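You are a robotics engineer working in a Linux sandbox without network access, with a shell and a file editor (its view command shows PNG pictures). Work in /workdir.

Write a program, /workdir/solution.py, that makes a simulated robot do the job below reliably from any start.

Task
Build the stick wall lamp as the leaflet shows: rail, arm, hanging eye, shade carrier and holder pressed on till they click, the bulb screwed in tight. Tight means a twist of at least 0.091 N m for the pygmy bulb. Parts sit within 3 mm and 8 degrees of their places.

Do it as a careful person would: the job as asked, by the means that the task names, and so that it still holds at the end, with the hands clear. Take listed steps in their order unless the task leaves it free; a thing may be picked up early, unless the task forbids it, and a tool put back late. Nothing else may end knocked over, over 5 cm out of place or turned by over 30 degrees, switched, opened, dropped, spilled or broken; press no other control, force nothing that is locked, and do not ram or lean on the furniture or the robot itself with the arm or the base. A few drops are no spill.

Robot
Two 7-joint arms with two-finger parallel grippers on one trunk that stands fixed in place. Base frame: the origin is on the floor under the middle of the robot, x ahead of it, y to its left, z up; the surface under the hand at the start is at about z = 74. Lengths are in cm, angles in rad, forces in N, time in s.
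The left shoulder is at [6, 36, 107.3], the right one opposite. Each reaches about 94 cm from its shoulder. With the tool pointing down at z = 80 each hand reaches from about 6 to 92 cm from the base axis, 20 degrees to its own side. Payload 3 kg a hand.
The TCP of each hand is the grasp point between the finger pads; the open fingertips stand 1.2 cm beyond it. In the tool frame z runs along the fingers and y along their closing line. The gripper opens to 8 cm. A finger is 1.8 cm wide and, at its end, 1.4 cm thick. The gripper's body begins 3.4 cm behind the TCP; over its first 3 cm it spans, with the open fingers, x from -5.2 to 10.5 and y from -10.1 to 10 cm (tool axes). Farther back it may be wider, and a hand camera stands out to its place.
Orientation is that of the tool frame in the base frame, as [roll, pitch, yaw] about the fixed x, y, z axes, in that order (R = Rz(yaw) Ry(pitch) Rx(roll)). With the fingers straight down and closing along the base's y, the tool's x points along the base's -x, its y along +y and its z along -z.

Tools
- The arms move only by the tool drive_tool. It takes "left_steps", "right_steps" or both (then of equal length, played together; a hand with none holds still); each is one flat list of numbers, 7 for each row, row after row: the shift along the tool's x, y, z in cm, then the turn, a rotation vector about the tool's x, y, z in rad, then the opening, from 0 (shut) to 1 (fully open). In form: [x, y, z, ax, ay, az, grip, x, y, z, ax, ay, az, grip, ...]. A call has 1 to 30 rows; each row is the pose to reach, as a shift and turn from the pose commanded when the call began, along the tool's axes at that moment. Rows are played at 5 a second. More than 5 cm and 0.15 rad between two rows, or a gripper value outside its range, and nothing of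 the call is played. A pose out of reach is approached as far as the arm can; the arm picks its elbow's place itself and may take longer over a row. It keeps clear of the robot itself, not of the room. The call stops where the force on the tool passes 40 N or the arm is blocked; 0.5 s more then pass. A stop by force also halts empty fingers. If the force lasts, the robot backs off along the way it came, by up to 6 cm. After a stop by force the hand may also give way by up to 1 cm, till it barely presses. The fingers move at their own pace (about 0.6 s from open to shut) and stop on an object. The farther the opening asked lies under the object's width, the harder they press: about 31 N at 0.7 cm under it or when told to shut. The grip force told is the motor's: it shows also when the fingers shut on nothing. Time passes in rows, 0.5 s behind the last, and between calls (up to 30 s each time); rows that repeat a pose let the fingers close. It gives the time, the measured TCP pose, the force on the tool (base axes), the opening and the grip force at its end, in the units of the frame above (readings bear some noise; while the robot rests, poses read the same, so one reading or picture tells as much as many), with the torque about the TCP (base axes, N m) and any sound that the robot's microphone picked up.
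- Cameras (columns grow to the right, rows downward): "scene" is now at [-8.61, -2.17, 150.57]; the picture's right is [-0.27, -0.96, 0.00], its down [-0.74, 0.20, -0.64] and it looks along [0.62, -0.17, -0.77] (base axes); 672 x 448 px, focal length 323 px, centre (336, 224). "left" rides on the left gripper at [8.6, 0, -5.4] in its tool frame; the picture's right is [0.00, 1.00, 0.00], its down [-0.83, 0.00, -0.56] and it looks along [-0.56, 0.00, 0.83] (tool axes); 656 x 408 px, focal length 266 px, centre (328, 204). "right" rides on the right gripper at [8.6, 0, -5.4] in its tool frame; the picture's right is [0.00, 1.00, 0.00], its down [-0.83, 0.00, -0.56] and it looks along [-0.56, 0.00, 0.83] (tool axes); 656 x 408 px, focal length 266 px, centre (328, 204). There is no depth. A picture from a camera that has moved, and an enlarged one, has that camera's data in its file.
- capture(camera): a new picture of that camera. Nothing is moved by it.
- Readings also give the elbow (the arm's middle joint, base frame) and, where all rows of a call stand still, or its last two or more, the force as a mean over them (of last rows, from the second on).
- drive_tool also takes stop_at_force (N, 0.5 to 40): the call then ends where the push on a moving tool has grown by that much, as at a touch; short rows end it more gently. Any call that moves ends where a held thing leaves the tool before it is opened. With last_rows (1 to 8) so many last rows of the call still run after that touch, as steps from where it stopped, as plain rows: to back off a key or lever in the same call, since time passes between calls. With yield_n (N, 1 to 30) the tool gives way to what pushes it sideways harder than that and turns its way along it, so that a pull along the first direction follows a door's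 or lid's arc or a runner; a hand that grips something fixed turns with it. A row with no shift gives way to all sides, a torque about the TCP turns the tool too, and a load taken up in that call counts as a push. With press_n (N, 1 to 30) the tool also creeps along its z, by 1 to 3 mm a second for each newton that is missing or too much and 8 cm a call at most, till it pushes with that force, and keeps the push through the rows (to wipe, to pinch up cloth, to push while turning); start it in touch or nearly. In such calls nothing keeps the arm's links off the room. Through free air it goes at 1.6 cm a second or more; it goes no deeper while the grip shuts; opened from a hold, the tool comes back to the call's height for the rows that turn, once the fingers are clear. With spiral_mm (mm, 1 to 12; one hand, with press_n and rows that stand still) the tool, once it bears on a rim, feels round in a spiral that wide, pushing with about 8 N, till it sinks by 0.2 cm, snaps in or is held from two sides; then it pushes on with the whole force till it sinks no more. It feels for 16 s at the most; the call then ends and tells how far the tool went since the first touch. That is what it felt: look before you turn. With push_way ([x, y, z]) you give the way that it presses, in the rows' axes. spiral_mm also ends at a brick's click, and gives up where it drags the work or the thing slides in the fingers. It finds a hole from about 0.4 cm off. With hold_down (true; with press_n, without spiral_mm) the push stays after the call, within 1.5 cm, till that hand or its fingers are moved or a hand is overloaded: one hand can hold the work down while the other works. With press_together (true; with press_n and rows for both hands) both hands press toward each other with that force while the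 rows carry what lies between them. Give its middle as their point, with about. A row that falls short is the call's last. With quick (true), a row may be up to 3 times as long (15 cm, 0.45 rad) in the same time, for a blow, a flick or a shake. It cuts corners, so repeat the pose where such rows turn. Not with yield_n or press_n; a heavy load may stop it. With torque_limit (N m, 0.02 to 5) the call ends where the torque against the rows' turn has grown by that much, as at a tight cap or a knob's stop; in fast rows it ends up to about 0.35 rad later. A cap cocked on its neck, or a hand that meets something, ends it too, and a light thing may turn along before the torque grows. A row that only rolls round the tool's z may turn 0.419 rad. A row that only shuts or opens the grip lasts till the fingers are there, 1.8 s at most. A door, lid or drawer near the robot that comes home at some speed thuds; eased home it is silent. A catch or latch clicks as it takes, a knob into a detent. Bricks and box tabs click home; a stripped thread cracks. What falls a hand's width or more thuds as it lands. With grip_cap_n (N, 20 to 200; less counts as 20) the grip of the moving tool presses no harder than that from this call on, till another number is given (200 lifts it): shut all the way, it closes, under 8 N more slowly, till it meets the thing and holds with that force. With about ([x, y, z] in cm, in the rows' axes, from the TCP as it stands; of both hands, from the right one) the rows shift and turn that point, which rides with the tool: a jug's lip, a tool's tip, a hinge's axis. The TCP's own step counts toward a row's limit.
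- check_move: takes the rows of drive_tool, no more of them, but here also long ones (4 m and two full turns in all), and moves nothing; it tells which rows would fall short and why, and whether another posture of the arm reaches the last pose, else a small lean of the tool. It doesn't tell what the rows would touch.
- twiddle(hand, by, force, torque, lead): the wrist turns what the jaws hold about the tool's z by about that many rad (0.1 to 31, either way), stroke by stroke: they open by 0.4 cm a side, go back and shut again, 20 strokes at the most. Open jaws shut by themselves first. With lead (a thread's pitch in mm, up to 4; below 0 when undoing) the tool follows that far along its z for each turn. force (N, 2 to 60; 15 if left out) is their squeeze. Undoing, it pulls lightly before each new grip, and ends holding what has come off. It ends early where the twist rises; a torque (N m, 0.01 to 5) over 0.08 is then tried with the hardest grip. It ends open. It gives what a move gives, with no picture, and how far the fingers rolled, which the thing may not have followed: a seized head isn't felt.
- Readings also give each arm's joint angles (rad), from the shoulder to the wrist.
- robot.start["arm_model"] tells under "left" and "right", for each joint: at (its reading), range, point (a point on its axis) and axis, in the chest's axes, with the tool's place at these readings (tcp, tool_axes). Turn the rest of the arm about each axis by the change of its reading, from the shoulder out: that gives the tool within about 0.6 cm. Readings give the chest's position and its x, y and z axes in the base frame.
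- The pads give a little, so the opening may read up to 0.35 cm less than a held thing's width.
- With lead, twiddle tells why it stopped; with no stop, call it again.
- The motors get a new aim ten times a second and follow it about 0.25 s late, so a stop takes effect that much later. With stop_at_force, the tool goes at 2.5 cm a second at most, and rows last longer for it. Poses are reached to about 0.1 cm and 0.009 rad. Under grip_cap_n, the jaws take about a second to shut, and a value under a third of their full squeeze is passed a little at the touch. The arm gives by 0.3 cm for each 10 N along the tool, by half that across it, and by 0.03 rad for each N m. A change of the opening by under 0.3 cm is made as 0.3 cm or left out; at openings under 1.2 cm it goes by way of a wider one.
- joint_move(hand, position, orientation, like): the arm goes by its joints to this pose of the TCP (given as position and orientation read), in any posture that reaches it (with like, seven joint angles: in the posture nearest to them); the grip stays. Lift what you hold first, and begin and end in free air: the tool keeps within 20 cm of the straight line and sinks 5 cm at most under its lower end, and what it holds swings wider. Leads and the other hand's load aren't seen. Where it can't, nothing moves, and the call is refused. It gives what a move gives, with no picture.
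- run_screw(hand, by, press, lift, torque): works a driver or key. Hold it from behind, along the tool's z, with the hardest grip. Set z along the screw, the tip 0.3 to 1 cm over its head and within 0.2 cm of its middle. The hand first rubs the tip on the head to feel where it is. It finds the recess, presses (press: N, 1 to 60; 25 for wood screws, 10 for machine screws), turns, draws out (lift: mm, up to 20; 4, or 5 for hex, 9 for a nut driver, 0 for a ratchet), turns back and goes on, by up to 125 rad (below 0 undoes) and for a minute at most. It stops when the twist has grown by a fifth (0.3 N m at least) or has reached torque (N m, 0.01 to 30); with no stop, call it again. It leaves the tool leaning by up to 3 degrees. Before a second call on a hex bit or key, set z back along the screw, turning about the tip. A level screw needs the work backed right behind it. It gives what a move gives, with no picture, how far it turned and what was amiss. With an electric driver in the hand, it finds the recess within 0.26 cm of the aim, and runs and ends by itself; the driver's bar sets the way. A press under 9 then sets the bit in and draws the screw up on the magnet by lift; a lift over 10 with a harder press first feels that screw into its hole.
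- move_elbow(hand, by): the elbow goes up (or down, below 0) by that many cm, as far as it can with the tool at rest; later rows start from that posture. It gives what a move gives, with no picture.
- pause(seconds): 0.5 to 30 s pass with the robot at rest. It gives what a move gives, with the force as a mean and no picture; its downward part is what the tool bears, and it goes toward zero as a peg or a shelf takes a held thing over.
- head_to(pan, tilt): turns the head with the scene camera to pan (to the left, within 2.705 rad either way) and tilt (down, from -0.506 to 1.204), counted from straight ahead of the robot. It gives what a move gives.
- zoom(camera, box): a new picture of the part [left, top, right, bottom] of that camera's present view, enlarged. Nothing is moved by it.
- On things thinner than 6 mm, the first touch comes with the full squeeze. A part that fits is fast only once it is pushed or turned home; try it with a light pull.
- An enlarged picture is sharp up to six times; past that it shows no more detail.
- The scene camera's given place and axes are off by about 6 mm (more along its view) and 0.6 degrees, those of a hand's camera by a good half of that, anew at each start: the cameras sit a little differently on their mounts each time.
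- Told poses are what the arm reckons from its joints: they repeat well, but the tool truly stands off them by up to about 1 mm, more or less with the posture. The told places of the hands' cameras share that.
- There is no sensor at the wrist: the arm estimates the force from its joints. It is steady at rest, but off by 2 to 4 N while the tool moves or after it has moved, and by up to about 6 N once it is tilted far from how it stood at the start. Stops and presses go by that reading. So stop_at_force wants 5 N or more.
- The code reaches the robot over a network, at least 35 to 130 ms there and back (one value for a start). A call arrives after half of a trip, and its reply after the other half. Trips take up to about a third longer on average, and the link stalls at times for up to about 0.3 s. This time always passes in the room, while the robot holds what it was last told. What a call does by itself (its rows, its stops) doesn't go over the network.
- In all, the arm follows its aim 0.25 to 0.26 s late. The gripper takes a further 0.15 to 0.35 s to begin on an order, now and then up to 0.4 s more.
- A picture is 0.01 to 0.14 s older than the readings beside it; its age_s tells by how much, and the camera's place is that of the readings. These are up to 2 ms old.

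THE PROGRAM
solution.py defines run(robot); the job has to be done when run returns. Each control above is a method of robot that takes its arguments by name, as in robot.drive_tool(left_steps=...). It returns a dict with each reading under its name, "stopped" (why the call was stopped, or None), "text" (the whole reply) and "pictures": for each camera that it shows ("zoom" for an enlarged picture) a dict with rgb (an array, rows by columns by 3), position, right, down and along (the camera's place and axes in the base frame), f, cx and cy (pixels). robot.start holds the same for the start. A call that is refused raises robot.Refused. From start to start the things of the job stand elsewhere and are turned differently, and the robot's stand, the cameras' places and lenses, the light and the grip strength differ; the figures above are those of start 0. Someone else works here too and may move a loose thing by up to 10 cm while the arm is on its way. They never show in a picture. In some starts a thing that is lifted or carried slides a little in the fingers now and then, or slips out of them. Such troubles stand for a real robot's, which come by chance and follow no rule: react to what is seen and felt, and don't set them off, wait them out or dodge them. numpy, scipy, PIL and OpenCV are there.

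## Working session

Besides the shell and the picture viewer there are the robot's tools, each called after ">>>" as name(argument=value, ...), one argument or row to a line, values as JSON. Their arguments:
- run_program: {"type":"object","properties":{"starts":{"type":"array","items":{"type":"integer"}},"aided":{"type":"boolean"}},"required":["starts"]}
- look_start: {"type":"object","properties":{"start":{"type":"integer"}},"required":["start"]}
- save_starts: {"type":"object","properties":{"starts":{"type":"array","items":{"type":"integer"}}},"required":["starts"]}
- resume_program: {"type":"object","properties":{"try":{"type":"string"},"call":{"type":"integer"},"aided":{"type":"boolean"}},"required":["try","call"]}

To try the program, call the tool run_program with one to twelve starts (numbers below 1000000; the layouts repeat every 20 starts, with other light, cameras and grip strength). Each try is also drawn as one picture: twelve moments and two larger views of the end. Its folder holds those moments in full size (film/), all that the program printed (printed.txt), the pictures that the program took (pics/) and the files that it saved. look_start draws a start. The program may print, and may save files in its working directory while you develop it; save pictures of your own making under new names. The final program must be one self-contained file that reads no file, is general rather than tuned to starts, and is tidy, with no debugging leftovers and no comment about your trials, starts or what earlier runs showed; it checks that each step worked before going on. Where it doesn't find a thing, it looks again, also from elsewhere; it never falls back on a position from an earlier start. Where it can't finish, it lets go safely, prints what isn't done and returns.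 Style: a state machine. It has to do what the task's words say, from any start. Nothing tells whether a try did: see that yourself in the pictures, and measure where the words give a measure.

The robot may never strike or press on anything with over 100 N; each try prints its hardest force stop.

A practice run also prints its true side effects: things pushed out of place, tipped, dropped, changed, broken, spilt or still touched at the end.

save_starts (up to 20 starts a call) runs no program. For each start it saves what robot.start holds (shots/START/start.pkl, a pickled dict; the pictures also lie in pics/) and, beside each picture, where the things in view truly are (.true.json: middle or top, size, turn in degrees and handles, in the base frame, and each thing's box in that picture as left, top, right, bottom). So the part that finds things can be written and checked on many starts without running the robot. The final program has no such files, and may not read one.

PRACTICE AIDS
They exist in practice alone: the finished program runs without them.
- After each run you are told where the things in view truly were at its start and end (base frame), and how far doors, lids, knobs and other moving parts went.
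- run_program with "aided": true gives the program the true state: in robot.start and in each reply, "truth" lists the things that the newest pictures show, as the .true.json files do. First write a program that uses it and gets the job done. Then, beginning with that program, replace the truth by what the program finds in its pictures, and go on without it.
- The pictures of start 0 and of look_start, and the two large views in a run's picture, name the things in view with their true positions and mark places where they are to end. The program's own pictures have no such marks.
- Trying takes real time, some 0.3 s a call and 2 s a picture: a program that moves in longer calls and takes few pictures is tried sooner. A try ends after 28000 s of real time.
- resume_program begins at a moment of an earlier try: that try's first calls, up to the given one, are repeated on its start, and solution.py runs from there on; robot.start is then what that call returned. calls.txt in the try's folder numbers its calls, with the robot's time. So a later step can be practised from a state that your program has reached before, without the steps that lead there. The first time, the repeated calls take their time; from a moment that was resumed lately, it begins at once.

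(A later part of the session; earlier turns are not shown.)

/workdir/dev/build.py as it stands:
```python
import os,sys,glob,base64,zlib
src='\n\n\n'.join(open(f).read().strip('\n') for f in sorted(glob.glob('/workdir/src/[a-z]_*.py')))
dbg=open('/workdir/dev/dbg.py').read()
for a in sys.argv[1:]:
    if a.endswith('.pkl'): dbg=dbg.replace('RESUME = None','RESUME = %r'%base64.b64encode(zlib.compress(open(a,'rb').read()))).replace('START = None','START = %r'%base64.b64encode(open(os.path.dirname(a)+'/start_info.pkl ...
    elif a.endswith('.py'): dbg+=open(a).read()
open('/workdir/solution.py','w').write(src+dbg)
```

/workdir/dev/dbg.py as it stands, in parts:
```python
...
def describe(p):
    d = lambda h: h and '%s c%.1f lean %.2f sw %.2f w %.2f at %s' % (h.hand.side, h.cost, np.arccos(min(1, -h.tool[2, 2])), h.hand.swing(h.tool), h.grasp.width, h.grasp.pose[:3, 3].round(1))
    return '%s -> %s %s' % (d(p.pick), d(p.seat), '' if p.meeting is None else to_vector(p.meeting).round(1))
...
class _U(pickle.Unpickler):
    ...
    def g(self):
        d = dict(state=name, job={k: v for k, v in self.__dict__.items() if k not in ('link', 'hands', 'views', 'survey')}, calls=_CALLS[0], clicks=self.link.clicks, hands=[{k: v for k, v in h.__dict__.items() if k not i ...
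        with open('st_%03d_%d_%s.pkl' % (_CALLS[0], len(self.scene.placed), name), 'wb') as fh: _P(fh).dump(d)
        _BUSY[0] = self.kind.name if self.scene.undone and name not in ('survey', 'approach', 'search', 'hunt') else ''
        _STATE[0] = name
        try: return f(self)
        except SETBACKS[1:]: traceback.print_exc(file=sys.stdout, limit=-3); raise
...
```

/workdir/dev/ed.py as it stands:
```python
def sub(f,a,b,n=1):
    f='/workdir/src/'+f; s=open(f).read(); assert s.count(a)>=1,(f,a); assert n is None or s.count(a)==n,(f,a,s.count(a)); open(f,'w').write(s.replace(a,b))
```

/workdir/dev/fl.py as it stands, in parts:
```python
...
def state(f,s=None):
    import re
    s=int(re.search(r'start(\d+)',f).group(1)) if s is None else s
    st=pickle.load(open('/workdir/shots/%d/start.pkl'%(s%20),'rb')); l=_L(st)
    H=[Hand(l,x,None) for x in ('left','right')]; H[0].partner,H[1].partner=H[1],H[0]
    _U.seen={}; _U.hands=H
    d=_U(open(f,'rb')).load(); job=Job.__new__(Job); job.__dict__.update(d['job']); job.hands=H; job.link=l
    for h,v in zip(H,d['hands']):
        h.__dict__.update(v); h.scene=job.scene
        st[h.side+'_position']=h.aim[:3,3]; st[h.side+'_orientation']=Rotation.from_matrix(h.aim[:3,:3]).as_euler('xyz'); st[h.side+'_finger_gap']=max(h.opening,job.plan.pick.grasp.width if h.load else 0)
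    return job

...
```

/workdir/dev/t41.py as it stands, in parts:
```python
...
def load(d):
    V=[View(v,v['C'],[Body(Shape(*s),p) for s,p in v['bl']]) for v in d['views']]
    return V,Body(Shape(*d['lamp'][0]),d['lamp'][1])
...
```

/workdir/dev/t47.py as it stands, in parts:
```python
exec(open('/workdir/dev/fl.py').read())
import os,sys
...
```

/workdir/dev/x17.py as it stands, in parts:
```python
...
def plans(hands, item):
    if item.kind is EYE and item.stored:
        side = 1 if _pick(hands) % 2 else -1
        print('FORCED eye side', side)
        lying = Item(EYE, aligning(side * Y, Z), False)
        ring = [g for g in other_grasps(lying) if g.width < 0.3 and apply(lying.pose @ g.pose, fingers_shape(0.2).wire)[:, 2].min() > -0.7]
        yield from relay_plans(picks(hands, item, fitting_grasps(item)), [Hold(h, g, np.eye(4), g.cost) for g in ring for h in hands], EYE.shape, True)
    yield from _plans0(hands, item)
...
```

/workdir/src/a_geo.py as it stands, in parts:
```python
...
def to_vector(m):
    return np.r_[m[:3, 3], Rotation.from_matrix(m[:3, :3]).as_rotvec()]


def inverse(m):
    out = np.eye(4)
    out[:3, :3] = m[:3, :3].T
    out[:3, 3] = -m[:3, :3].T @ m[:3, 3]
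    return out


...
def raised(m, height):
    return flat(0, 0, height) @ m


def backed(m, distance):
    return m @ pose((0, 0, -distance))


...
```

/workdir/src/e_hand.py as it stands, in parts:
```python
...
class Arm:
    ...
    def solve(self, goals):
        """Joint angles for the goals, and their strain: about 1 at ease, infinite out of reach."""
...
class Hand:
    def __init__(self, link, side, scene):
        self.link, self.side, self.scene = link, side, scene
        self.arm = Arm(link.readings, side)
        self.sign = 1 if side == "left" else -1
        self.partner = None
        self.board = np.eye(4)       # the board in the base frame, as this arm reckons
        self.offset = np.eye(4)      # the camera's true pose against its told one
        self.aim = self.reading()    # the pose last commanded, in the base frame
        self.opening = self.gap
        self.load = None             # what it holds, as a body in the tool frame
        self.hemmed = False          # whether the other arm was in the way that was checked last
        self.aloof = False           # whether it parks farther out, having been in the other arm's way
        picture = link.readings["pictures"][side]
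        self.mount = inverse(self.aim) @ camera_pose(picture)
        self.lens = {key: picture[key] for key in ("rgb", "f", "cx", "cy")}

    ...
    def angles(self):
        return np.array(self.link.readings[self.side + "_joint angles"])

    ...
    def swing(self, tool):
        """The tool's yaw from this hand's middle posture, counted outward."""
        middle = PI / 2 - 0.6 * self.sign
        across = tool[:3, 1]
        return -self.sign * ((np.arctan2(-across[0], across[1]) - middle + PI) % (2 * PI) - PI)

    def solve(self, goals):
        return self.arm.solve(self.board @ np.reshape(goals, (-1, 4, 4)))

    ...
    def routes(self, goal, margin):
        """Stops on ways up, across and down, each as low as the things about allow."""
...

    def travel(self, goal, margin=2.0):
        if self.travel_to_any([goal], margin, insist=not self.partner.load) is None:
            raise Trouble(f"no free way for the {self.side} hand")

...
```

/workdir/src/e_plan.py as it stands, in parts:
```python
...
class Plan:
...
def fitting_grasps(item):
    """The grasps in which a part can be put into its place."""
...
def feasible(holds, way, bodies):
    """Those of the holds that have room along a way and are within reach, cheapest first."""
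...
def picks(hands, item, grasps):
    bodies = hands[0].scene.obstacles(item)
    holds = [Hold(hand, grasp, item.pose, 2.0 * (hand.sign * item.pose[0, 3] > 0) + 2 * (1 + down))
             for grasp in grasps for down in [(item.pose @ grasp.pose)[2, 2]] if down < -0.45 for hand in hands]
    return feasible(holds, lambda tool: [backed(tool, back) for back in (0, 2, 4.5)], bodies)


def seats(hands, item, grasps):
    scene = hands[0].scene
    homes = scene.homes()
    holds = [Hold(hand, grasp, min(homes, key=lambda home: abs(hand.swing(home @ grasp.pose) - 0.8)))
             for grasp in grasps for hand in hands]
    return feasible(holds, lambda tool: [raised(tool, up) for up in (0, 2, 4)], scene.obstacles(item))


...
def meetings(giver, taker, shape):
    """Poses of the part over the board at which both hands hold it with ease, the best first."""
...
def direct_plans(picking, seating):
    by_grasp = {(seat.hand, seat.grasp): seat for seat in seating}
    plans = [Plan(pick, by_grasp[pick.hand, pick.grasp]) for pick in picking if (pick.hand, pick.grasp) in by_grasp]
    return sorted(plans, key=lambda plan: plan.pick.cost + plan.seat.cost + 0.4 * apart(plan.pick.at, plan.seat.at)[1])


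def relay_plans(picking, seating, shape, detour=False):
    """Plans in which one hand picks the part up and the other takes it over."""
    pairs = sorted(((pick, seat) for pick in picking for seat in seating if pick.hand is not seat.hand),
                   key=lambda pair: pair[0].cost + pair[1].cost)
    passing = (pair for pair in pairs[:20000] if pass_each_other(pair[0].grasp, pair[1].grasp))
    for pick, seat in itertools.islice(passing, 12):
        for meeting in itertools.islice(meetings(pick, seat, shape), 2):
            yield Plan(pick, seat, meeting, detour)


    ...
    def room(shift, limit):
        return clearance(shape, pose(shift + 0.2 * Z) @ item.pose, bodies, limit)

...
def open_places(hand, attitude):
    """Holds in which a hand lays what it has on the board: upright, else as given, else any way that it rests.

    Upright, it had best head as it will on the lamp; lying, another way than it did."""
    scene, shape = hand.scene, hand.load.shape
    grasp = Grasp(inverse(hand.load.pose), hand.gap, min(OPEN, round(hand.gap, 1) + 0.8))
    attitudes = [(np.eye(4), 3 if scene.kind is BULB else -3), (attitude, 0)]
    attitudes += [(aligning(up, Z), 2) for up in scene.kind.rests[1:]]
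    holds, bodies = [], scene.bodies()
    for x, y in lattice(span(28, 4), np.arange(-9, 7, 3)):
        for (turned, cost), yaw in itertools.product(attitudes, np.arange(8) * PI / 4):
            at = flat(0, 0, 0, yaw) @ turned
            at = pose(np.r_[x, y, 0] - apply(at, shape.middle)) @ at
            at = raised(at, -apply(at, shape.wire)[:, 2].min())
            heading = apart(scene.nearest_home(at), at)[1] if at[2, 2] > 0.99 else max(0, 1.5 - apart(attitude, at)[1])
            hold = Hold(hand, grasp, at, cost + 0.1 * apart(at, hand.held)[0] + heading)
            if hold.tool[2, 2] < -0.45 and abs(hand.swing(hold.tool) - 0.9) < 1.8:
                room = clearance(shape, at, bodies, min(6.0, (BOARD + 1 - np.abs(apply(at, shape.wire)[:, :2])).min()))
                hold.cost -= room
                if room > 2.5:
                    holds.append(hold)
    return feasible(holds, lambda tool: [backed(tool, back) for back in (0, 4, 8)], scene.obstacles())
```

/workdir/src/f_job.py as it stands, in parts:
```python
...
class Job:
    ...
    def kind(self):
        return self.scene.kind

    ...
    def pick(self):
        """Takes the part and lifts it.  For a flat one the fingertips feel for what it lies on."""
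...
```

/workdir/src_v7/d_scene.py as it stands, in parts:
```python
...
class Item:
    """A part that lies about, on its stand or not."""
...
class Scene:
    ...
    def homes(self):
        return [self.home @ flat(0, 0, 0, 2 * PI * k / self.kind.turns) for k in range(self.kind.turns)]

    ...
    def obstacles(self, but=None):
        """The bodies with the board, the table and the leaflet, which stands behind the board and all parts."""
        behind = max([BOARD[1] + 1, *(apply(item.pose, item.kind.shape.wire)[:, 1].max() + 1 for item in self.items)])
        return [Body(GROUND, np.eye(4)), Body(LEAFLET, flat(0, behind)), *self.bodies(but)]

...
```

```bash
cd /workdir; cat > dev/t50.py <<'E'
exec(open('/workdir/dev/fl.py').read())
def put(job,h,t):
    t=h.board@t; r=job.link.readings
    r[h.side+'_position']=t[:3,3]; r[h.side+'_orientation']=Rotation.from_matrix(t[:3,:3]).as_euler('xyz'); r[h.side+'_joint angles']=h.arm.solve(t[None])[0][0]
for f in sys.argv[1:]:
    job=state(f); g=job.worker; t=g.partner
    put(job,g,g.tool)
    for aloof in (False,True):
        t.aloof=aloof; put(job,t,t.parking); job.link.readings[t.side+'_finger_gap']=job.plan.seat.grasp.opening
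        goal=job.plan.meeting@inverse(g.load.pose)
        print(f,aloof,'park',to_vector(t.parking)[:3],'goal',to_vector(goal)[:3],'room',g.room(goal,5),g.room(raised(goal,12),5),'routes',len(list(itertools.islice(g.routes(goal,1.0),3))))
    t.aloof=False; put(job,t,t.parking)
    for m in itertools.islice(meetings(job.plan.pick,job.plan.seat,job.kind.shape),12):
        goal=m@inverse(g.load.pose); print('   ',to_vector(m).round(1),len(list(itertools.islice(g.routes(goal,1.0),1))))
E
python3 dev/t50.py runs/069_start32/st_325_4_hand_over.pkl $(ls runs/069_start22/st_*hand_over.pkl | sed -n 2p)
```

```text
runs/069_start32/st_325_4_hand_over.pkl False park [21.84   0.091 32.058] goal [14.161 -7.013 16.208] room 1.8163447948360343 -2.6211785721376355 routes 0
runs/069_start32/st_325_4_hand_over.pkl True park [43.     0.091 32.058] goal [14.161 -7.013 16.208] room 5 5 routes 3
    [14.7 -7.3 13.8 -0.4  1.4  0.1] 0
    [15.  -7.2 13.7 -0.6  1.1  0.6] 1
    [14.7 -7.1 13.7 -0.2  1.3  0.2] 0
    [-4.8 -6.8 14.  -0.   1.6  0.9] 1
    [14.3 -6.7 13.9 -0.1  1.4  1.2] 1
    [15.  -7.6 13.8 -0.4  1.1 -0.3] 1
    [14.6 -7.  13.7  0.   1.4 -0.1] 0
    [-16.8  -7.3  13.7   0.3   0.8  -0.8] 1
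    [-4.4 -7.  13.7  0.   1.4 -0.1] 1
    [14.5 -7.5 20.9 -0.6  1.6  0.5] 0
    [-17.3  -7.1  13.7  -0.2   1.3   0.2] 1
    [-17.4  -7.   13.7   0.    1.4  -0.1] 1
runs/069_start22/st_216_4_hand_over.pkl False park [18.588 -8.693 32.099] goal [14.888 -8.247 15.477] room -0.33696271477434314 -3.15997821422715 routes 0
runs/069_start22/st_216_4_hand_over.pkl True park [43.    -8.693 32.099] goal [14.888 -8.247 15.477] room 5 5 routes 3
    [15.8 -7.8 14.2  0.8 -0.1 -1.2] 0
    [-3.8 -8.  14.1  0.6 -0.1 -1.7] 1
    [-4.1 -8.1 14.3  0.4 -0.2 -1.8] 1
    [-4.1 -7.9 14.1  0.5 -0.  -1.9] 1
    [15.3 -7.5 13.8  1.   0.2 -1.6] 0
    [14.8 -7.8 13.9  0.7  0.  -2. ] 0
    [15.3 -7.4 13.8  1.1  0.3 -1.6] 0
    [14.9 -8.2 14.4  0.5 -0.5 -1.9] 0
    [-3.7 -7.6 20.8  0.6  0.4 -1.3] 1
    [15.4 -7.6 20.9  0.8  0.2 -1.4] 0
    [15.3 -7.6 20.8  0.6  0.4 -1.3] 0
    [15.9 -7.8 21.4  0.6 -0.2 -1. ] 0
```

```bash
cd /workdir; cat > dev/t51.py <<'E'
exec(open('/workdir/dev/t50.py').read().split('for f in sys')[0])
job=state(sys.argv[1]); sc=job.scene
for h in job.hands: put(job,h,h.tool)
item=[i for i in sc.items if i.kind is job.kind][0]
print(to_vector(item.pose), 'homes',[to_vector(h).round(1) for h in sc.homes()])
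fit=fitting_grasps(item); P=picks(job.hands,item,fit); S=seats(job.hands,item,fit)
for p in P: print('pick',p.hand.side,fit.index(p.grasp),'%.1f sw %.2f'%(p.cost,p.hand.swing(p.tool)))
for p in S: print('seat',p.hand.side,fit.index(p.grasp),'%.1f sw %.2f'%(p.cost,p.hand.swing(p.tool)))
for p in itertools.islice(plans(job.hands,item),20): print(p.detour,p.pick.hand.side,p.seat.hand.side,'%.2f'%p.pick.hand.swing(p.pick.tool),p.meeting is not None)
job=state(sys.argv[2]); h=job.worker
for x in job.hands: put(job,x,x.tool)
put(job,h.partner,h.partner.parking)
for o in open_places(h,job.plan.pick.at)[:30]: print(to_vector(o.at).round(1),'%.2f sw %.2f'%(o.cost,h.swing(o.tool)),len(list(itertools.islice(h.routes(raised(o.tool,2.5),1.0),1))))
E
python3 dev/t51.py runs/069_start21/st_439_4_approach.pkl runs/069_start21/st_451_4_set_down.pkl
```

```text
[ -3.993 -10.181   0.079   0.012   0.004  -1.578] homes [array([-9.8,  2. ,  0.6,  0. , -0. , -0. ])]
pick left 10 0.7 sw -0.59
pick left 11 0.9 sw -0.59
pick left 9 1.1 sw -0.59
pick left 12 1.3 sw -0.59
pick left 5 1.4 sw 2.55
pick left 8 1.7 sw -0.59
pick left 6 2.0 sw 2.55
pick left 4 2.7 sw 2.55
pick right 10 2.7 sw -0.61
pick right 11 2.9 sw -0.61
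pick right 9 3.1 sw -0.61
pick left 24 3.2 sw -0.59
pick right 12 3.3 sw -0.61
pick left 25 3.4 sw -0.59
pick right 5 3.5 sw 2.53
pick left 23 3.6 sw -0.59
pick right 8 3.7 sw -0.61
pick left 26 3.8 sw -0.59
pick left 13 3.9 sw -0.59
pick left 19 3.9 sw 2.55
pick right 6 4.0 sw 2.53
pick left 18 4.1 sw 2.55
pick left 22 4.2 sw -0.59
pick left 20 4.5 sw 2.55
pick right 4 4.7 sw 2.53
pick right 24 5.2 sw -0.61
pick left 27 5.3 sw -0.59
pick right 25 5.4 sw -0.61
pick right 23 5.6 sw -0.61
pick right 26 5.8 sw -0.61
pick right 13 5.9 sw -0.61
pick right 19 6.0 sw 2.53
pick right 18 6.2 sw 2.53
pick right 22 6.3 sw -0.61
pick right 20 6.5 sw 2.53
pick right 27 7.3 sw -0.61
seat left 1 0.9 sw 0.97
seat left 2 1.7 sw 0.97
seat left 0 2.0 sw 0.97
seat right 1 2.9 sw -2.17
seat left 15 3.4 sw 0.97
seat right 2 3.5 sw -2.17
seat right 0 4.2 sw -2.17
seat left 14 4.7 sw 0.97
seat right 15 5.3 sw -2.17
seat right 14 6.9 sw -2.17
True left left -0.59 False
True left left -0.59 False
True left left -0.59 False
True left left -0.59 False
True left left 2.55 False
True left left -0.59 False
True left left 2.55 False
True left left 2.55 False
True right right -0.61 False
True right right -0.61 False
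True right right -0.61 False
True left left -0.59 False
[ -4.  -10.2   0.   -0.   -0.   -1.6] -4.10 sw -0.60 1
[ -0.  -10.2   0.   -0.   -0.   -1.6] -3.93 sw -0.60 1
[ -8.  -10.2   0.   -0.   -0.   -1.6] -3.89 sw -0.60 1
[ 0.  -7.8  0.   0.   0.   1.6] -3.88 sw 2.54 1
[-4.8 -9.8  0.  -0.  -0.  -2.4] -3.87 sw 0.19 1
[-12.  -10.2   0.   -0.   -0.   -1.6] -3.73 sw -0.60 1
[-0.8 -9.8  0.  -0.  -0.  -2.4] -3.71 sw 0.19 1
[-8.8 -9.8  0.  -0.  -0.  -2.4] -3.60 sw 0.19 1
[-4.8 -8.2  0.   0.   0.   2.4] -3.60 sw 1.76 1
[  4.  -10.2   0.   -0.   -0.   -1.6] -3.59 sw -0.60 1
[ 4.  -7.8  0.   0.   0.   1.6] -3.57 sw 2.54 1
[-12.   -7.8   0.    0.    0.    1.6] -3.55 sw 2.54 1
[-8.  -7.8  0.   0.   0.   1.6] -3.52 sw 2.54 1
[ 3.2 -9.8  0.  -0.  -0.  -2.4] -3.46 sw 0.19 1
[ 2.8 -9.   0.   0.   0.   3.1] -3.44 sw 0.97 1
[  8.  -10.2   0.   -0.   -0.   -1.6] -3.20 sw -0.60 1
[ 8.  -7.8  0.   0.   0.   1.6] -3.19 sw 2.54 1
[ 7.2 -9.8  0.  -0.  -0.  -2.4] -3.09 sw 0.19 1
[ 6.8 -9.   0.   0.   0.   3.1] -3.07 sw 0.97 1
[ 7.2 -8.2  0.   0.   0.   2.4] -2.85 sw 1.76 1
[-0.8 -8.2  0.   0.   0.   2.4] -2.79 sw 1.76 1
[12.  -7.8  0.   0.   0.   1.6] -2.56 sw 2.54 0
[ 12.  -10.2   0.   -0.   -0.   -1.6] -2.56 sw -0.60 0
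[-12.8  -9.8   0.   -0.   -0.   -2.4] -2.54 sw 0.19 1
[-13.2  -9.    0.    0.    0.    3.1] -1.77 sw 0.97 1
[11.2 -9.8  0.  -0.  -0.  -2.4] -1.37 sw 0.19 1
[11.2 -8.2  0.   0.   0.   2.4] -1.32 sw 1.76 1
[ -4.  -10.2   0.    0.    0.   -1.6] -1.08 sw -0.59 1
[ -0.  -10.2   0.    0.    0.   -1.6] -0.92 sw -0.59 1
[ 0.  -7.8  0.  -0.   0.   1.6] -0.89 sw 2.55 1
```

```bash
cd /workdir; cp -r src src_v8; cat > /tmp/e.py <<'E'
exec(open('/workdir/dev/ed.py').read())
sub('e_hand.py','''    def travel(self, goal, margin=2.0):
''','''    def travel(self, goal, margin=2.0):
        self.hemmed = True
''')
sub('e_hand.py','''# whether the other arm was in the way that was checked last''','''# whether the other arm may be in the way that was sought last''')
sub('e_plan.py','''    return feasible(holds, lambda tool: [backed(tool, back) for back in (0, 4, 8)], scene.obstacles())''','''    holds = feasible(holds, lambda tool: [backed(tool, back) for back in (0, 4, 8)], scene.obstacles())[:30]
    return sorted(holds, key=lambda hold: hold.cost - 2 * goes_direct([hand, hand.partner], hold.at))''')
sub('e_plan.py','''def relay_plans(''','''def goes_direct(hands, at):
    """Whether one hand could take the part from this pose to its place."""
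    item = Item(hands[0].scene.kind, at, False)
    fitting = fitting_grasps(item)
    return bool(direct_plans(picks(hands, item, fitting), seats(hands, item, fitting)))


def relay_plans(''')
E
python3 /tmp/e.py; cat dev/tl.py | head -20; time python3 dev/t51.py runs/069_start21/st_439_4_approach.pkl runs/069_start21/st_451_4_set_down.pkl | tail -30; cat src/d_scene.py
```

```text
import sys,pickle,glob,time
for f in sorted(glob.glob('/workdir/src/[a-z]_*.py')): exec(compile(open(f).read(),f,'exec'))
np.set_printoptions(precision=3,suppress=True,linewidth=170)
def row(ims):
    H=max(i.shape[0] for i in ims)
    return np.hstack([np.pad(i,((0,H-i.shape[0]),(0,4),(0,0))) for i in ims])
def put(ims,name,cols=None):
    if cols: ims=[row(ims[i:i+cols]) for i in range(0,len(ims),cols)]
    W=max(i.shape[1] for i in ims)
    cv2.imwrite('/workdir/v/'+name,np.vstack([np.pad(i,((0,4),(0,W-i.shape[1]),(0,0))) for i in ims])[...,::-1])
def overlay(view,bodies,fixed=(),k=1.0,crop=False):
    im=cv2.resize(view.rgb.astype(np.uint8),None,fx=k,fy=k,interpolation=cv2.INTER_CUBIC); A=[]
    for b in bodies:
        P,px,n,sc,L=visible_edges(view,b,[o for o in (*bodies,*fixed) if o is not b])
        if not len(P): continue
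        off,cl=nearest_edges(view,px,n,max(1.5,0.06*np.median(sc))); A.append(px*k)
        for p,o,c,s in zip(px,off,cl,sc):
            col=(0,0,255) if c>.3 and abs(o/s)<.025 else (255,0,0) if c>.3 else (255,0,255)
            cv2.circle(im,tuple(int(x) for x in (p*k-.5)*16),16,col,-1,cv2.LINE_AA,4)
    if crop and A:
[ -0.  -10.2   0.   -0.   -0.   -1.6] -3.93 sw -0.60 1
[ -8.  -10.2   0.   -0.   -0.   -1.6] -3.89 sw -0.60 1
[ 0.  -7.8  0.   0.   0.   1.6] -3.88 sw 2.54 1
[-4.8 -9.8  0.  -0.  -0.  -2.4] -3.87 sw 0.19 1
[-12.  -10.2   0.   -0.   -0.   -1.6] -3.73 sw -0.60 1
[-0.8 -9.8  0.  -0.  -0.  -2.4] -3.71 sw 0.19 1
[-8.8 -9.8  0.  -0.  -0.  -2.4] -3.60 sw 0.19 1
[-4.8 -8.2  0.   0.   0.   2.4] -3.60 sw 1.76 1
[  4.  -10.2   0.   -0.   -0.   -1.6] -3.59 sw -0.60 1
[ 4.  -7.8  0.   0.   0.   1.6] -3.57 sw 2.54 1
[-12.   -7.8   0.    0.    0.    1.6] -3.55 sw 2.54 1
[-8.  -7.8  0.   0.   0.   1.6] -3.52 sw 2.54 1
[ 3.2 -9.8  0.  -0.  -0.  -2.4] -3.46 sw 0.19 1
[ 2.8 -9.   0.   0.   0.   3.1] -3.44 sw 0.97 1
[  8.  -10.2   0.   -0.   -0.   -1.6] -3.20 sw -0.60 1
[ 8.  -7.8  0.   0.   0.   1.6] -3.19 sw 2.54 1
[ 7.2 -9.8  0.  -0.  -0.  -2.4] -3.09 sw 0.19 1
[ 6.8 -9.   0.   0.   0.   3.1] -3.07 sw 0.97 1
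[ 7.2 -8.2  0.   0.   0.   2.4] -2.85 sw 1.76 1
[-0.8 -8.2  0.   0.   0.   2.4] -2.79 sw 1.76 1
[12.  -7.8  0.   0.   0.   1.6] -2.56 sw 2.54 0
[ 12.  -10.2   0.   -0.   -0.   -1.6] -2.56 sw -0.60 0
[-12.8  -9.8   0.   -0.   -0.   -2.4] -2.54 sw 0.19 1
[ -4.  -10.2   0.   -0.   -0.   -1.6] -4.10 sw -0.60 1
[-13.2  -9.    0.    0.    0.    3.1] -1.77 sw 0.97 1
[11.2 -9.8  0.  -0.  -0.  -2.4] -1.37 sw 0.19 1
[11.2 -8.2  0.   0.   0.   2.4] -1.32 sw 1.76 1
[ -0.  -10.2   0.    0.    0.   -1.6] -0.92 sw -0.59 1
[ 0.  -7.8  0.  -0.   0.   1.6] -0.89 sw 2.55 1
[ -4.  -10.2   0.    0.    0.   -1.6] -1.08 sw -0.59 1
# ---------------------------------------------------------------------------- what is known of the work

# The room that the leaning leaflet may take up, wherever it stands behind the board, and all that is farther back.
LEAFLET = Shape(blanks=[np.vstack([box(-34, 34, 0, 40, -2, -2), box(-34, 34, 8.4, 40, 26, 26)]),
                        box(-60, 60, 12, 40, -2, 26)])


@dataclass(eq=False)
class Item:
    """A part that lies about, on its stand or not."""
    kind: Kind
    pose: np.ndarray
    stored: bool

    def body(self):
        return Body(self.kind.stored if self.stored else self.kind.shape, self.pose)

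    def fitted(self, views, reach, fixed=()):
        return fit_level(views, self.body().shape, self.pose, reach, min(0.4, PI / self.kind.turns), fixed)


@dataclass(eq=False)
class Scene:
    plate: np.ndarray = None                       # the pose of the back plate
    lamp: Shape = PLATE.shape                      # the plate with all that is on it
    placed: dict = field(default_factory=dict)     # for the steps that are done, the part's pose on the plate
    items: list = field(default_factory=list)
    stands: list = field(default_factory=list)     # the stands that are empty
    background: np.ndarray = 0.0                   # what looked odd while all parts were on their stands
    last_seen: np.ndarray = field(default_factory=lambda: np.zeros(3))

    @property
    def undone(self):
        return [step for step in range(len(STEPS)) if step not in self.placed]

    @property
    def kind(self):
        return STEPS[self.undone[0]][0]

    @property
    def home(self):
        return self.plate @ pose(STEPS[self.undone[0]][1])

    def homes(self):
        return [self.home @ flat(0, 0, 0, 2 * PI * k / self.kind.turns) for k in range(self.kind.turns)]

    def nearest_home(self, at):
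        return min(self.homes(), key=lambda home: apart(home, at)[1])

    def built(self, steps):
        """The plate with the parts of these steps.  Braces may lean, so their edges are left out."""
        groups = [list(group) for group in PLATE.shape.source]
        for step in steps:
            kind = STEPS[step][0]
            more = [[apply(self.placed[step], solid) for solid in group] for group in kind.shape.source]
            for group, added in zip(groups, ([], [], more[0], []) if kind is BRACE else more):
                group += added
        return Shape(*groups)

    def note(self, step, at):
        """Notes where a step's part sits on the plate, or with None that it does not."""
        self.placed = {k: m for k, m in {**self.placed, step: at}.items() if m is not None}
        self.lamp = self.built(self.placed)

    def lacks(self, kind):
        """Whether a part of this kind is neither on the lamp nor known to lie about."""
        return sum(STEPS[step][0] is kind for step in self.undone) > sum(item.kind is kind for item in self.items)

    def remove(self, item):
        self.items.remove(item)
        self.last_seen = item.pose[:3, 3]
        if item.stored:
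            self.stands.append(Body(Shape(blanks=item.kind.stand), item.pose))

    def bodies(self, but=None):
        bodies = [item.body() for item in self.items if item is not but] + self.stands
        if but is not None and but.stored:
            bodies.append(Body(Shape(blanks=but.kind.stand), but.pose))
        return bodies + ([] if self.plate is None else [Body(self.lamp, self.plate)])

    def obstacles(self, but=None):
        """The bodies with the board, the table and the leaflet, which stands behind the board and all parts."""
        behind = max([BOARD[1] + 1, *(apply(item.pose, item.kind.shape.wire)[:, 1].max() + 1 for item in self.items)])
        return [Body(GROUND, np.eye(4)), Body(LEAFLET, flat(0, behind)), *self.bodies(but)]

    def fit_lamp(self, views, reach, about, fixed=(), shape=None):
        """The lamp's best fit to the views, which show it about the given point, and farther off if need be."""
        level = flat(*self.plate[:2, 3], 0, yaw_of(self.plate))
        lamp = Body(shape or self.lamp, level, (1, 1, 0.1, 0.003, 0.003, 0.2), pose(about))
        best = locate(views, lamp, (reach, reach, 0, 0, 0, reach / 8), fixed)
        if best.support < CLEAR:
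            best = max(best, locate(views, lamp, (1.5, 1.5, 0, 0, 0, 0.15), fixed), key=lambda fit: fit.evidence)
        return best

    def fit_region(self):
        """Points that bound what has to be seen to fit the present part."""
        r = self.kind.sight
        return apply(self.home, box(-4, 3, -2, 2, 0, 11) if self.kind is ARM else box(-r, r, -r / 2, r / 2, -1, 3.5))


def clearance(shape, at, bodies, limit):
    """How far a shape at a pose keeps from the bodies, up to a limit; zero or less if it meets one."""
    for body in bodies:
        there = inverse(body.pose) @ at
        if np.linalg.norm(apply(there, shape.middle) - body.shape.middle) < shape.radius + body.shape.radius + limit:
            limit = body.shape.nearest(apply(there, shape.wire), limit)
            if limit > 0:
                limit = shape.nearest(apply(inverse(there), body.shape.wire), limit)
            if limit <= 0:
                break
    return limit
real	0m15.070s
user	0m15.172s
sys	0m0.073s
```

```bash
cd /workdir; cat > /tmp/e.py <<'E'
exec(open('/workdir/dev/ed.py').read())
sub('e_plan.py','''hold.cost - 2 * goes_direct([hand, hand.partner], hold.at))''','''hold.cost + 0.4 * min(8, direct_cost([hand, hand.partner], hold.at)))''')
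sub('e_plan.py','''def goes_direct(hands, at):
    """Whether one hand could take the part from this pose to its place."""''','''def direct_cost(hands, at):
    """The cost for one hand of taking the part from this pose to its place; infinite if neither can."""''')
sub('e_plan.py','''    return bool(direct_plans(picks(hands, item, fitting), seats(hands, item, fitting)))''','''    found = direct_plans(picks(hands, item, fitting), seats(hands, item, fitting))
    return min((plan.pick.cost + plan.seat.cost for plan in found), default=np.inf)''')
E
python3 /tmp/e.py; time python3 dev/t51.py runs/069_start21/st_439_4_approach.pkl runs/069_start21/st_451_4_set_down.pkl | tail -30 | head -12; time timeout 500 python3 dev/t49.py 4,5,6,7,8 8
```

```text
[ -0.  -10.2   0.   -0.   -0.   -1.6] -3.93 sw -0.60 1
[-12.  -10.2   0.   -0.   -0.   -1.6] -3.73 sw -0.60 1
[-4.8 -9.8  0.  -0.  -0.  -2.4] -3.87 sw 0.19 1
[-8.  -7.8  0.   0.   0.   1.6] -3.52 sw 2.54 1
[-12.   -7.8   0.    0.    0.    1.6] -3.55 sw 2.54 1
[-8.8 -9.8  0.  -0.  -0.  -2.4] -3.60 sw 0.19 1
[-4.8 -8.2  0.   0.   0.   2.4] -3.60 sw 1.76 1
[ 0.  -7.8  0.   0.   0.   1.6] -3.88 sw 2.54 1
[  4.  -10.2   0.   -0.   -0.   -1.6] -3.59 sw -0.60 1
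[ 4.  -7.8  0.   0.   0.   1.6] -3.57 sw 2.54 1
[ 3.2 -9.8  0.  -0.  -0.  -2.4] -3.46 sw 0.19 1
[ 2.8 -9.   0.   0.   0.   3.1] -3.44 sw 0.97 1
hanging eye    [0. 0. 1.]           at [-9. -6.] yaw 0.3: LD (4 -9 up[0. 0. 1.] y0.0) D
hanging eye    [-0. -0. -1.]        at [-14.  11.] yaw -2.2: R
hanging eye    [0. 1. 0.]           at [-23.  -5.] yaw -1.2: LR (0 -9 up[0. 0. 1.] y-1.6) D
hanging eye    [-0. -1. -0.]        at [-30.  -6.] yaw -1.2: LR (-12 -9 up[0. 0. 1.] y0.0) D
hanging eye    [-1. -0. -0.]        at [-30.   3.] yaw 2.4: R
hanging eye    [0. 0. 1.]           at [-17. -11.] yaw 0.3: LD (-12 -9 up[0. 0. 1.] y0.0) D
hanging eye    [-0. -0. -1.]        at [-13.  -4.] yaw -0.8: R
hanging eye    [0. 1. 0.]           at [-9. 10.] yaw -1.4: LR (0 -9 up[0. 0. 1.] y-1.6) D
shade carrier  [0. 0. 1.]           at [ 9. -6.] yaw 0.3: D
shade carrier  [-0. -0. -1.]        at [ 1. 11.] yaw -2.2: R
shade carrier  [0.54 0.   0.84]     at [-16.  -5.] yaw -1.2: D
shade carrier  [1. 0. 0.]           at [-27.  -6.] yaw -1.2: D
shade carrier  [0. 0. 1.]           at [ 3. 10.] yaw 3.0: D
shade carrier  [-0. -0. -1.]        at [-14. -11.] yaw -0.7: R
shade carrier  [0.54 0.   0.84]     at [-8. 12.] yaw -2.3: drag
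shade carrier  [1. 0. 0.]           at [ 8. 10.] yaw -1.4: R
holder         [0. 0. 1.]           at [ 9. -6.] yaw 0.3: D
holder         [-0. -0. -1.]        at [ 1. 11.] yaw -2.2: R
holder         [1. 0. 0.]           at [-16.  -5.] yaw -1.2: D
holder         [1. 1. 0.]           at [-27.  -6.] yaw -2.0: D
holder         [0. 0. 1.]           at [29.  0.] yaw -0.1: D
holder         [-0. -0. -1.]        at [-14. -11.] yaw -0.7: R
holder         [1. 0. 0.]           at [-8. 12.] yaw -2.3: drag
holder         [1. 1. 0.]           at [ 8. 10.] yaw -2.2: R
bulb           [0. 0. 1.]           at [ 9. -6.] yaw 0.3: D
bulb           [0.99 0.   0.16]     at [ 1. 11.] yaw 0.9: drag
bulb           [0. 0. 1.]           at [-16.  -5.] yaw -1.2: D
bulb           [0.99 0.   0.16]     at [-27.  -6.] yaw -1.2: R
bulb           [0. 0. 1.]           at [29.  0.] yaw -0.1: LD (24 -3 up[0. 0. 1.] y-0.9) D
bulb           [0.99 0.   0.16]     at [20.  7.] yaw -3.0: LD (8 -9 up[1.  0.  0.2] y0.1) R
bulb           [0. 0. 1.]           at [-8. 12.] yaw -2.3: D
bulb           [0.99 0.   0.16]     at [-18.  -5.] yaw -0.8: R
shade          [0. 0. 1.]           at [ 24. -11.] yaw -1.7: D
shade          [1. 0. 0.]           at [22. -2.] yaw -2.8: R
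shade          [0. 0. 1.]           at [-21. -11.] yaw 1.7: D
shade          [1. 0. 0.]           at [  5. -10.] yaw 2.7: R
shade          [0. 0. 1.]           at [29.  0.] yaw -0.1: D
shade          [1. 0. 0.]           at [ -6. -11.] yaw 0.3: R
shade          [0. 0. 1.]           at [-8. 12.] yaw -2.3: D
shade          [1. 0. 0.]           at [-31.   0.] yaw 2.9: R
real	0m15.518s
user	0m15.643s
sys	0m0.052s

real	1m14.652s
user	2m25.541s
sys	0m0.414s
```

```bash
cd /workdir; python3 dev/build.py dev/x17.py
```

```text
(no output)
```

>>> run_program(
  starts=[21,22,32,26],
  aided=true,
)

```text
start 21: the program ran to its end; ended at 1842 s after 1163 calls; force stops 0; side effects: none; picture: runs/070_start21/film.png
truly, at the start (base frame, cm): slatted back plate middle [51.9, -6.7, 76.6], turned -91.0 degrees; triangle brace middle [50.8, 11.8, 79.1], turned -91.0 degrees; triangle brace middle [57.8, 11.7, 79.1], turned -91.0 degrees; drum shade middle [54.8, -36.3, 81.6], turned -91.0 degrees; notched rail middle [41.8, 14.0, 77.2], turned -91.0 degrees; forked arm middle [56.5, 22.2, 81.8], turned -91.0 degrees; hanging eye middle [46.1, 24.6, 76.5], turned -91.0 degrees; shade carrier middle [42.0, -25.5, 77.2], turned -91.0 degrees; ribbed bulb holder middle [54.0, -25.8, 78.1], turned -91.0 degrees; pygmy bulb middle [41.8, -36.0, 79.1], turned -91.0 degrees; stick wall lamp leaflet middle [80.4, -11.6, 87.3], turned -99.0 degrees; green craft board middle [49.9, -6.7, 76.1], turned -91.0 degrees
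truly, at the end (base frame, cm): slatted back plate middle [52.2, -6.6, 76.6], turned -92.0 degrees; triangle brace middle [51.2, -0.5, 79.7], turned -92.0 degrees; triangle brace middle [53.6, -0.6, 79.7], turned -92.0 degrees; drum shade middle [52.4, -2.6, 94.5], turned 21.0 degrees; notched rail middle [52.2, -5.3, 77.0], turned -92.0 degrees; forked arm middle [52.3, -2.6, 82.5], turned -92.0 degrees; hanging eye middle [52.6, 4.4, 77.1], turned -92.0 degrees; shade carrier middle [52.3, -2.5, 88.5], turned -91.0 degrees; ribbed bulb holder middle [52.3, -2.5, 91.1], turned -91.0 degrees; pygmy bulb middle [52.2, -2.5, 94.3], turned 100.0 degrees; green craft board middle [49.9, -6.7, 76.1], turned -91.0 degrees; stick wall lamp leaflet middle [80.4, -11.6, 87.3], turned -99.0 degrees
0.  9.6] [-12.   -9.6  14.8  -0.7  -1.4  -0. ]
sight [-0.008 -0.012 -0.009 -0.001  0.    -0.   ] 0.67/194
at [-0.036 -0.052  0.076  0.001 -0.003 -0.002] True -0.11586929093942144
gap 5.59 for 5.6
hand over [-0.157  0.082  0.112 -0.005  0.002  0.03 ] 0.63/324
hand over [ 0.07  -0.043  0.029 -0.002 -0.004  0.001] 0.63/324
gap 5.62 for 5.6
measure: slid [-0.1    0.09   0.087 -0.002  0.002  0.005] sup 0.75/230 lamp [-0.175  2.273  0.019  0.002 -0.002 -0.006] sup 0.49/199
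off [-0.187 -0.108 10.252 -0.001 -0.001 -0.012]
measure: slid [ 0.036 -0.012  0.014  0.001 -0.003 -0.002] sup 0.78/184 lamp [-0.166  2.247  0.042 -0.    -0.002 -0.004] sup 0.59/137
off [-0.012  0.005  1.965 -0.001  0.002 -0.003]
in [-0.066  0.003 -0.005 -0.001  0.002 -0.003] [-1.9, 0.2, 1.9] 5
inspect (array([ 0.027,  0.055,  0.009,  0.002, -0.004, -0.001]), '0.76/197') lamp [-0.156  2.243 -0.005] 0.57
inspect (array([-0.038,  0.012, -0.015,  0.   ,  0.003, -0.001]), '0.76/40') (array([-0.025, -0.006, -0.051,  0.001, -0.001,  0.004]), '0.74/58') lamp [-0.138  2.167 -0.019] 0.67
The lamp is built.
--------------------------------------------------------------------------------------------------------------------------------------------------------------------------------------------------------------------------------------------------------------------------------------------------------------------------------------------------------------------------------------------------------------------------------------------------------------------------------------------------------------------------------------------------------------------------------------------------------------------------------------------------------------------------------------------------------------------------------------------------------------------------------------------------------------------------------------------------------------------------------------------------------------------------------------------------------------------------------------------------------------------------------------------------------------------------------------------------------------------------------------------------------------------------------------------------------------------------------------------------------------------------------------------------------------------------------------------------------------------------------------------------------------------------------------------------------
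real time 1535 cpu 432

start 22: the program ran to its end; ended at 1204 s after 784 calls; force stops 0; side effects: none; picture: runs/070_start22/film.png
truly, at the start (base frame, cm): slatted back plate middle [61.8, -15.0, 76.6], turned -93.0 degrees; triangle brace middle [61.4, 3.5, 79.1], turned -93.0 degrees; triangle brace middle [68.4, 3.1, 79.1], turned -93.0 degrees; drum shade middle [63.5, -44.7, 81.6], turned -93.0 degrees; notched rail middle [52.5, 6.1, 77.2], turned -93.0 degrees; forked arm middle [67.5, 13.7, 81.8], turned -93.0 degrees; hanging eye middle [57.2, 16.5, 76.5], turned -93.0 degrees; shade carrier middle [51.1, -33.4, 77.2], turned -93.0 degrees; ribbed bulb holder middle [63.1, -34.1, 78.1], turned -93.0 degrees; pygmy bulb middle [50.5, -43.9, 79.1], turned -93.0 degrees; green craft board middle [59.8, -14.9, 76.1], turned -93.0 degrees
truly, at the end (base frame, cm): slatted back plate middle [61.5, -15.1, 76.6], turned -93.0 degrees; triangle brace middle [60.6, -9.1, 79.7], turned -93.0 degrees; triangle brace middle [63.0, -9.2, 79.7], turned -93.0 degrees; drum shade middle [61.6, -11.1, 94.5], turned -94.0 degrees; notched rail middle [61.5, -13.8, 77.0], turned -93.0 degrees; forked arm middle [61.7, -11.1, 82.5], turned -93.0 degrees; hanging eye middle [62.1, -4.1, 77.1], turned -93.0 degrees; shade carrier middle [61.7, -11.1, 88.5], turned -95.0 degrees; ribbed bulb holder middle [61.7, -11.1, 91.1], turned -95.0 degrees
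.756 19.738] [-3.2, 1.0, 1.2] [0.3, 0.8, -0.8]
tight 9.617 0
===== shade 1126.8
plan right c0.1 lean 0.00 sw 0.93 w 5.60 at [0.  0.  9.6] -> right c0.1 lean 0.00 sw 0.97 w 5.60 at [0.  0.  9.6] 
sight [-0.036  0.053 -0.011  0.     0.     0.044] 0.67/189
at [ 0.01   0.026  0.038 -0.004 -0.002  0.004] False 8.399999999999997
gap 5.62 for 5.6
measure: slid [-0.053 -0.048 -0.031 -0.007  0.004 -0.009] sup 0.66/229 lamp [ 0.092  1.66   0.027  0.001 -0.004 -0.016] sup 0.53/175
off [ 0.146 -0.009 10.316  0.002 -0.011  0.029]
measure: slid [ 0.046 -0.019  0.031 -0.    -0.005 -0.003] sup 0.79/179 lamp [ 0.092  1.648  0.026  0.001 -0.002 -0.017] sup 0.66/117
off [ 0.098  0.081  1.999 -0.    -0.008  0.01 ]
in [ 0.014  0.053  0.019  0.006 -0.002  0.001] [-0.4, -1.4, 5.0] 5
inspect (array([ 0.09 , -0.007,  0.016,  0.002,  0.   , -0.01 ]), '0.78/192') lamp [ 0.066  1.675 -0.012] 0.63
inspect (array([ 0.005, -0.012, -0.004, -0.001,  0.001,  0.004]), '0.79/40') (array([ 0.016,  0.02 , -0.023,  0.   ,  0.   ,  0.002]), '0.70/60') lamp [0.008 1.652 0.005] 0.67
The lamp is built.
---------------------------------------------------------------------------------------------------------------------------------------------------------------------------------------------------------------------------------------------------------------------------------------------------------------------------------------------------------------------------------------------------------------------------------------------------------------------------------------------------------------------------------------------------------------------------------------------------------------------------------------------------------------------------------------------------------------------------------------------------------------------------------------------------------------------------------------------------------------------------------------------------------------------------------------------------------------------------------------------------------------------------------------------------------------------------------------------------------------------------------------------------------------------------------------------------------------------------------------------------------------------------------------------------------------------------------------------------------------------------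-----------------------------------------------------------------------------
real time 982 cpu 174

start 32: the program ran to its end; ended at 1223 s after 827 calls; force stops 0; side effects: none; picture: runs/070_start32/film.png
truly, at the start (base frame, cm): slatted back plate middle [53.1, -11.3, 76.6], turned -93.0 degrees; triangle brace middle [52.5, 7.2, 79.1], turned -93.0 degrees; triangle brace middle [59.5, 6.9, 79.1], turned -93.0 degrees; drum shade middle [55.0, -41.0, 81.6], turned -93.0 degrees; notched rail middle [43.7, 9.7, 77.2], turned -93.0 degrees; forked arm middle [58.6, 17.4, 81.8], turned -93.0 degrees; hanging eye middle [48.2, 20.2, 76.5], turned -93.0 degrees; shade carrier middle [42.6, -29.8, 77.2], turned -93.0 degrees; ribbed bulb holder middle [54.6, -30.4, 78.1], turned -93.0 degrees; pygmy bulb middle [42.0, -40.3, 79.1], turned -93.0 degrees; stick wall lamp leaflet middle [82.1, -12.6, 87.3], turned -98.0 degrees; green craft board middle [51.1, -11.2, 76.1], turned -93.0 degrees
truly, at the end (base frame, cm): slatted back plate middle [53.3, -11.3, 76.6], turned -94.0 degrees; triangle brace middle [52.5, -5.3, 79.7], turned -94.0 degrees; triangle brace middle [54.8, -5.5, 79.7], turned -93.0 degrees; drum shade middle [53.6, -7.3, 94.5], turned -94.0 degrees; notched rail middle [53.4, -10.0, 77.0], turned -94.0 degrees; forked arm middle [53.5, -7.3, 82.5], turned -93.0 degrees; hanging eye middle [54.0, -0.3, 77.1], turned -94.0 degrees; shade carrier middle [53.5, -7.3, 88.5], turned -94.0 degrees; ribbed bulb holder middle [53.5, -7.3, 91.1], turned -93.0 degrees; green craft board middle [51.1, -11.2, 76.1], turned -93.0 degrees
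hort by 2.3 cm and 0.07 rad; another posture of the arm reaches the last pose)
plan right c0.2 lean 0.00 sw 0.92 w 5.60 at [0.  0.  9.6] -> right c0.1 lean 0.00 sw 0.96 w 5.60 at [0.  0.  9.6] 
sight [-0.014  0.048 -0.022  0.     0.     0.052] 0.66/205
at [ 0.017 -0.057 -0.029 -0.001 -0.001 -0.001] False 8.399999999999993
gap 5.61 for 5.6
measure: slid [-0.029 -0.005 -0.057  0.001  0.004 -0.002] sup 0.67/225 lamp [ 0.003  2.192  0.052 -0.    -0.005 -0.011] sup 0.54/170
off [ 0.028  0.123 10.432  0.009  0.004 -0.001]
measure: slid [ 0.022  0.042  0.069 -0.001 -0.005 -0.002] sup 0.80/185 lamp [-0.014  2.189  0.043 -0.001 -0.004 -0.01 ] sup 0.68/114
off [-0.006  0.049  1.94  -0.     0.001  0.   ]
in [-0.046  0.023 -0.     0.001  0.002  0.   ] [1.3, 0.7, 0.4] 5
inspect (array([-0.044,  0.063, -0.   ,  0.003,  0.002, -0.003]), '0.78/193') lamp [-0.009  2.19  -0.011] 0.68
inspect (array([ 0.05 , -0.021, -0.006,  0.001,  0.004,  0.009]), '0.78/40') (array([ 0.037, -0.006, -0.044,  0.002,  0.002, -0.003]), '0.79/58') lamp [-0.056  2.209 -0.008] 0.70
The lamp is built.
---------------------------------------------------------------------------------------------------------------------------------------------------------------------------------------------------------------------------------------------------------------------------------------------------------------------------------------------------------------------------------------------------------------------------------------------------------------------------------------------------------------------------------------------------------------------------------------------------------------------------------------------------------------------------------------------------------------------------------------------------------------------------------------------------------------------------------------------------------------------------------------------------------------------------------------------------------------------------------------------------------------------------------------------------------------------------------------------------------------------------------------------------------------------------------------------------------------------------------------------------------------------------------------------------------------------------------------------------------------------------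-----------------------------------------------------------------------------
real time 983 cpu 178

start 26: the program ran to its end; ended at 1280 s after 846 calls; force stops 0; side effects: none; picture: runs/070_start26/film.png
truly, at the start (base frame, cm): slatted back plate middle [46.4, -12.6, 76.6], turned -91.0 degrees; triangle brace middle [45.1, 5.9, 79.1], turned -91.0 degrees; triangle brace middle [52.1, 5.8, 79.1], turned -91.0 degrees; drum shade middle [49.6, -42.1, 81.6], turned -91.0 degrees; notched rail middle [36.1, 8.0, 77.2], turned -91.0 degrees; forked arm middle [50.7, 16.4, 81.8], turned -91.0 degrees; hanging eye middle [40.2, 18.7, 76.5], turned -91.0 degrees; shade carrier middle [36.7, -31.5, 77.2], turned -91.0 degrees; ribbed bulb holder middle [48.7, -31.6, 78.1], turned -91.0 degrees; pygmy bulb middle [36.6, -42.0, 79.1], turned -91.0 degrees; stick wall lamp leaflet middle [73.3, -22.5, 87.3], turned -86.0 degrees; green craft board middle [44.4, -12.6, 76.1], turned -91.0 degrees
truly, at the end (base frame, cm): slatted back plate middle [46.7, -12.5, 76.6], turned -91.0 degrees; triangle brace middle [45.6, -6.5, 79.7], turned -91.0 degrees; triangle brace middle [48.0, -6.5, 79.7], turned -91.0 degrees; drum shade middle [46.8, -8.4, 94.5], turned -91.0 degrees; notched rail middle [46.7, -11.2, 77.0], turned -91.0 degrees; forked arm middle [46.8, -8.5, 82.5], turned -91.0 degrees; hanging eye middle [46.9, -1.5, 77.1], turned -91.0 degrees; shade carrier middle [46.8, -8.5, 88.5], turned -90.0 degrees; ribbed bulb holder middle [46.8, -8.5, 91.1], turned -90.0 degrees
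105  2.276 19.577] [3.2, 2.8, 1.5] [1.6, 0.5, 0.8]
tight 9.163 0
===== shade 1194.9
plan right c0.4 lean 0.00 sw 0.96 w 5.60 at [0.  0.  9.6] -> right c0.2 lean 0.00 sw 0.97 w 5.60 at [0.  0.  9.6] 
sight [0.003 0.029 0.027 0.    0.    0.013] 0.72/197
at [ 0.002  0.005 -0.042  0.001  0.     0.   ] False 8.399999999999999
gap 5.62 for 5.6
measure: slid [-0.026 -0.015 -0.088 -0.003  0.003 -0.003] sup 0.77/187 lamp [-0.141  2.295  0.039 -0.001 -0.001 -0.002] sup 0.61/192
off [ 0.15  -0.021 10.396  0.002 -0.001  0.008]
measure: slid [ 0.02   0.026  0.017 -0.    -0.001  0.   ] sup 0.84/189 lamp [-0.104  2.274  0.029 -0.001 -0.001 -0.004] sup 0.71/133
off [ 0.002  0.016  1.991  0.001 -0.001  0.001]
in [-0.021 -0.001  0.011  0.001 -0.001  0.001] [0.2, 0.0, 7.4] 5
inspect (array([-0.063,  0.03 , -0.076,  0.001,  0.003, -0.003]), '0.80/209') lamp [-0.118  2.304 -0.002] 0.73
inspect (array([ 0.026,  0.017, -0.009, -0.   ,  0.002,  0.004]), '0.83/40') (array([-0.017,  0.009, -0.029,  0.001,  0.003,  0.002]), '0.81/60') lamp [-0.103  2.23  -0.011] 0.74
The lamp is built.
----------------------------------------------------------------------------------------------------------------------------------------------------------------------------------------------------------------------------------------------------------------------------------------------------------------------------------------------------------------------------------------------------------------------------------------------------------------------------------------------------------------------------------------------------------------------------------------------------------------------------------------------------------------------------------------------------------------------------------------------------------------------------------------------------------------------------------------------------------------------------------------------------------------------------------------------------------------------------------------------------------------------------------------------------------------------------------------------------------------------------------------------------------------------------------------------------------------------------------------------------------------------------------------------------------------------------------------------------------------------------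----------------------------------------------------------------------------
real time 1024 cpu 180
```

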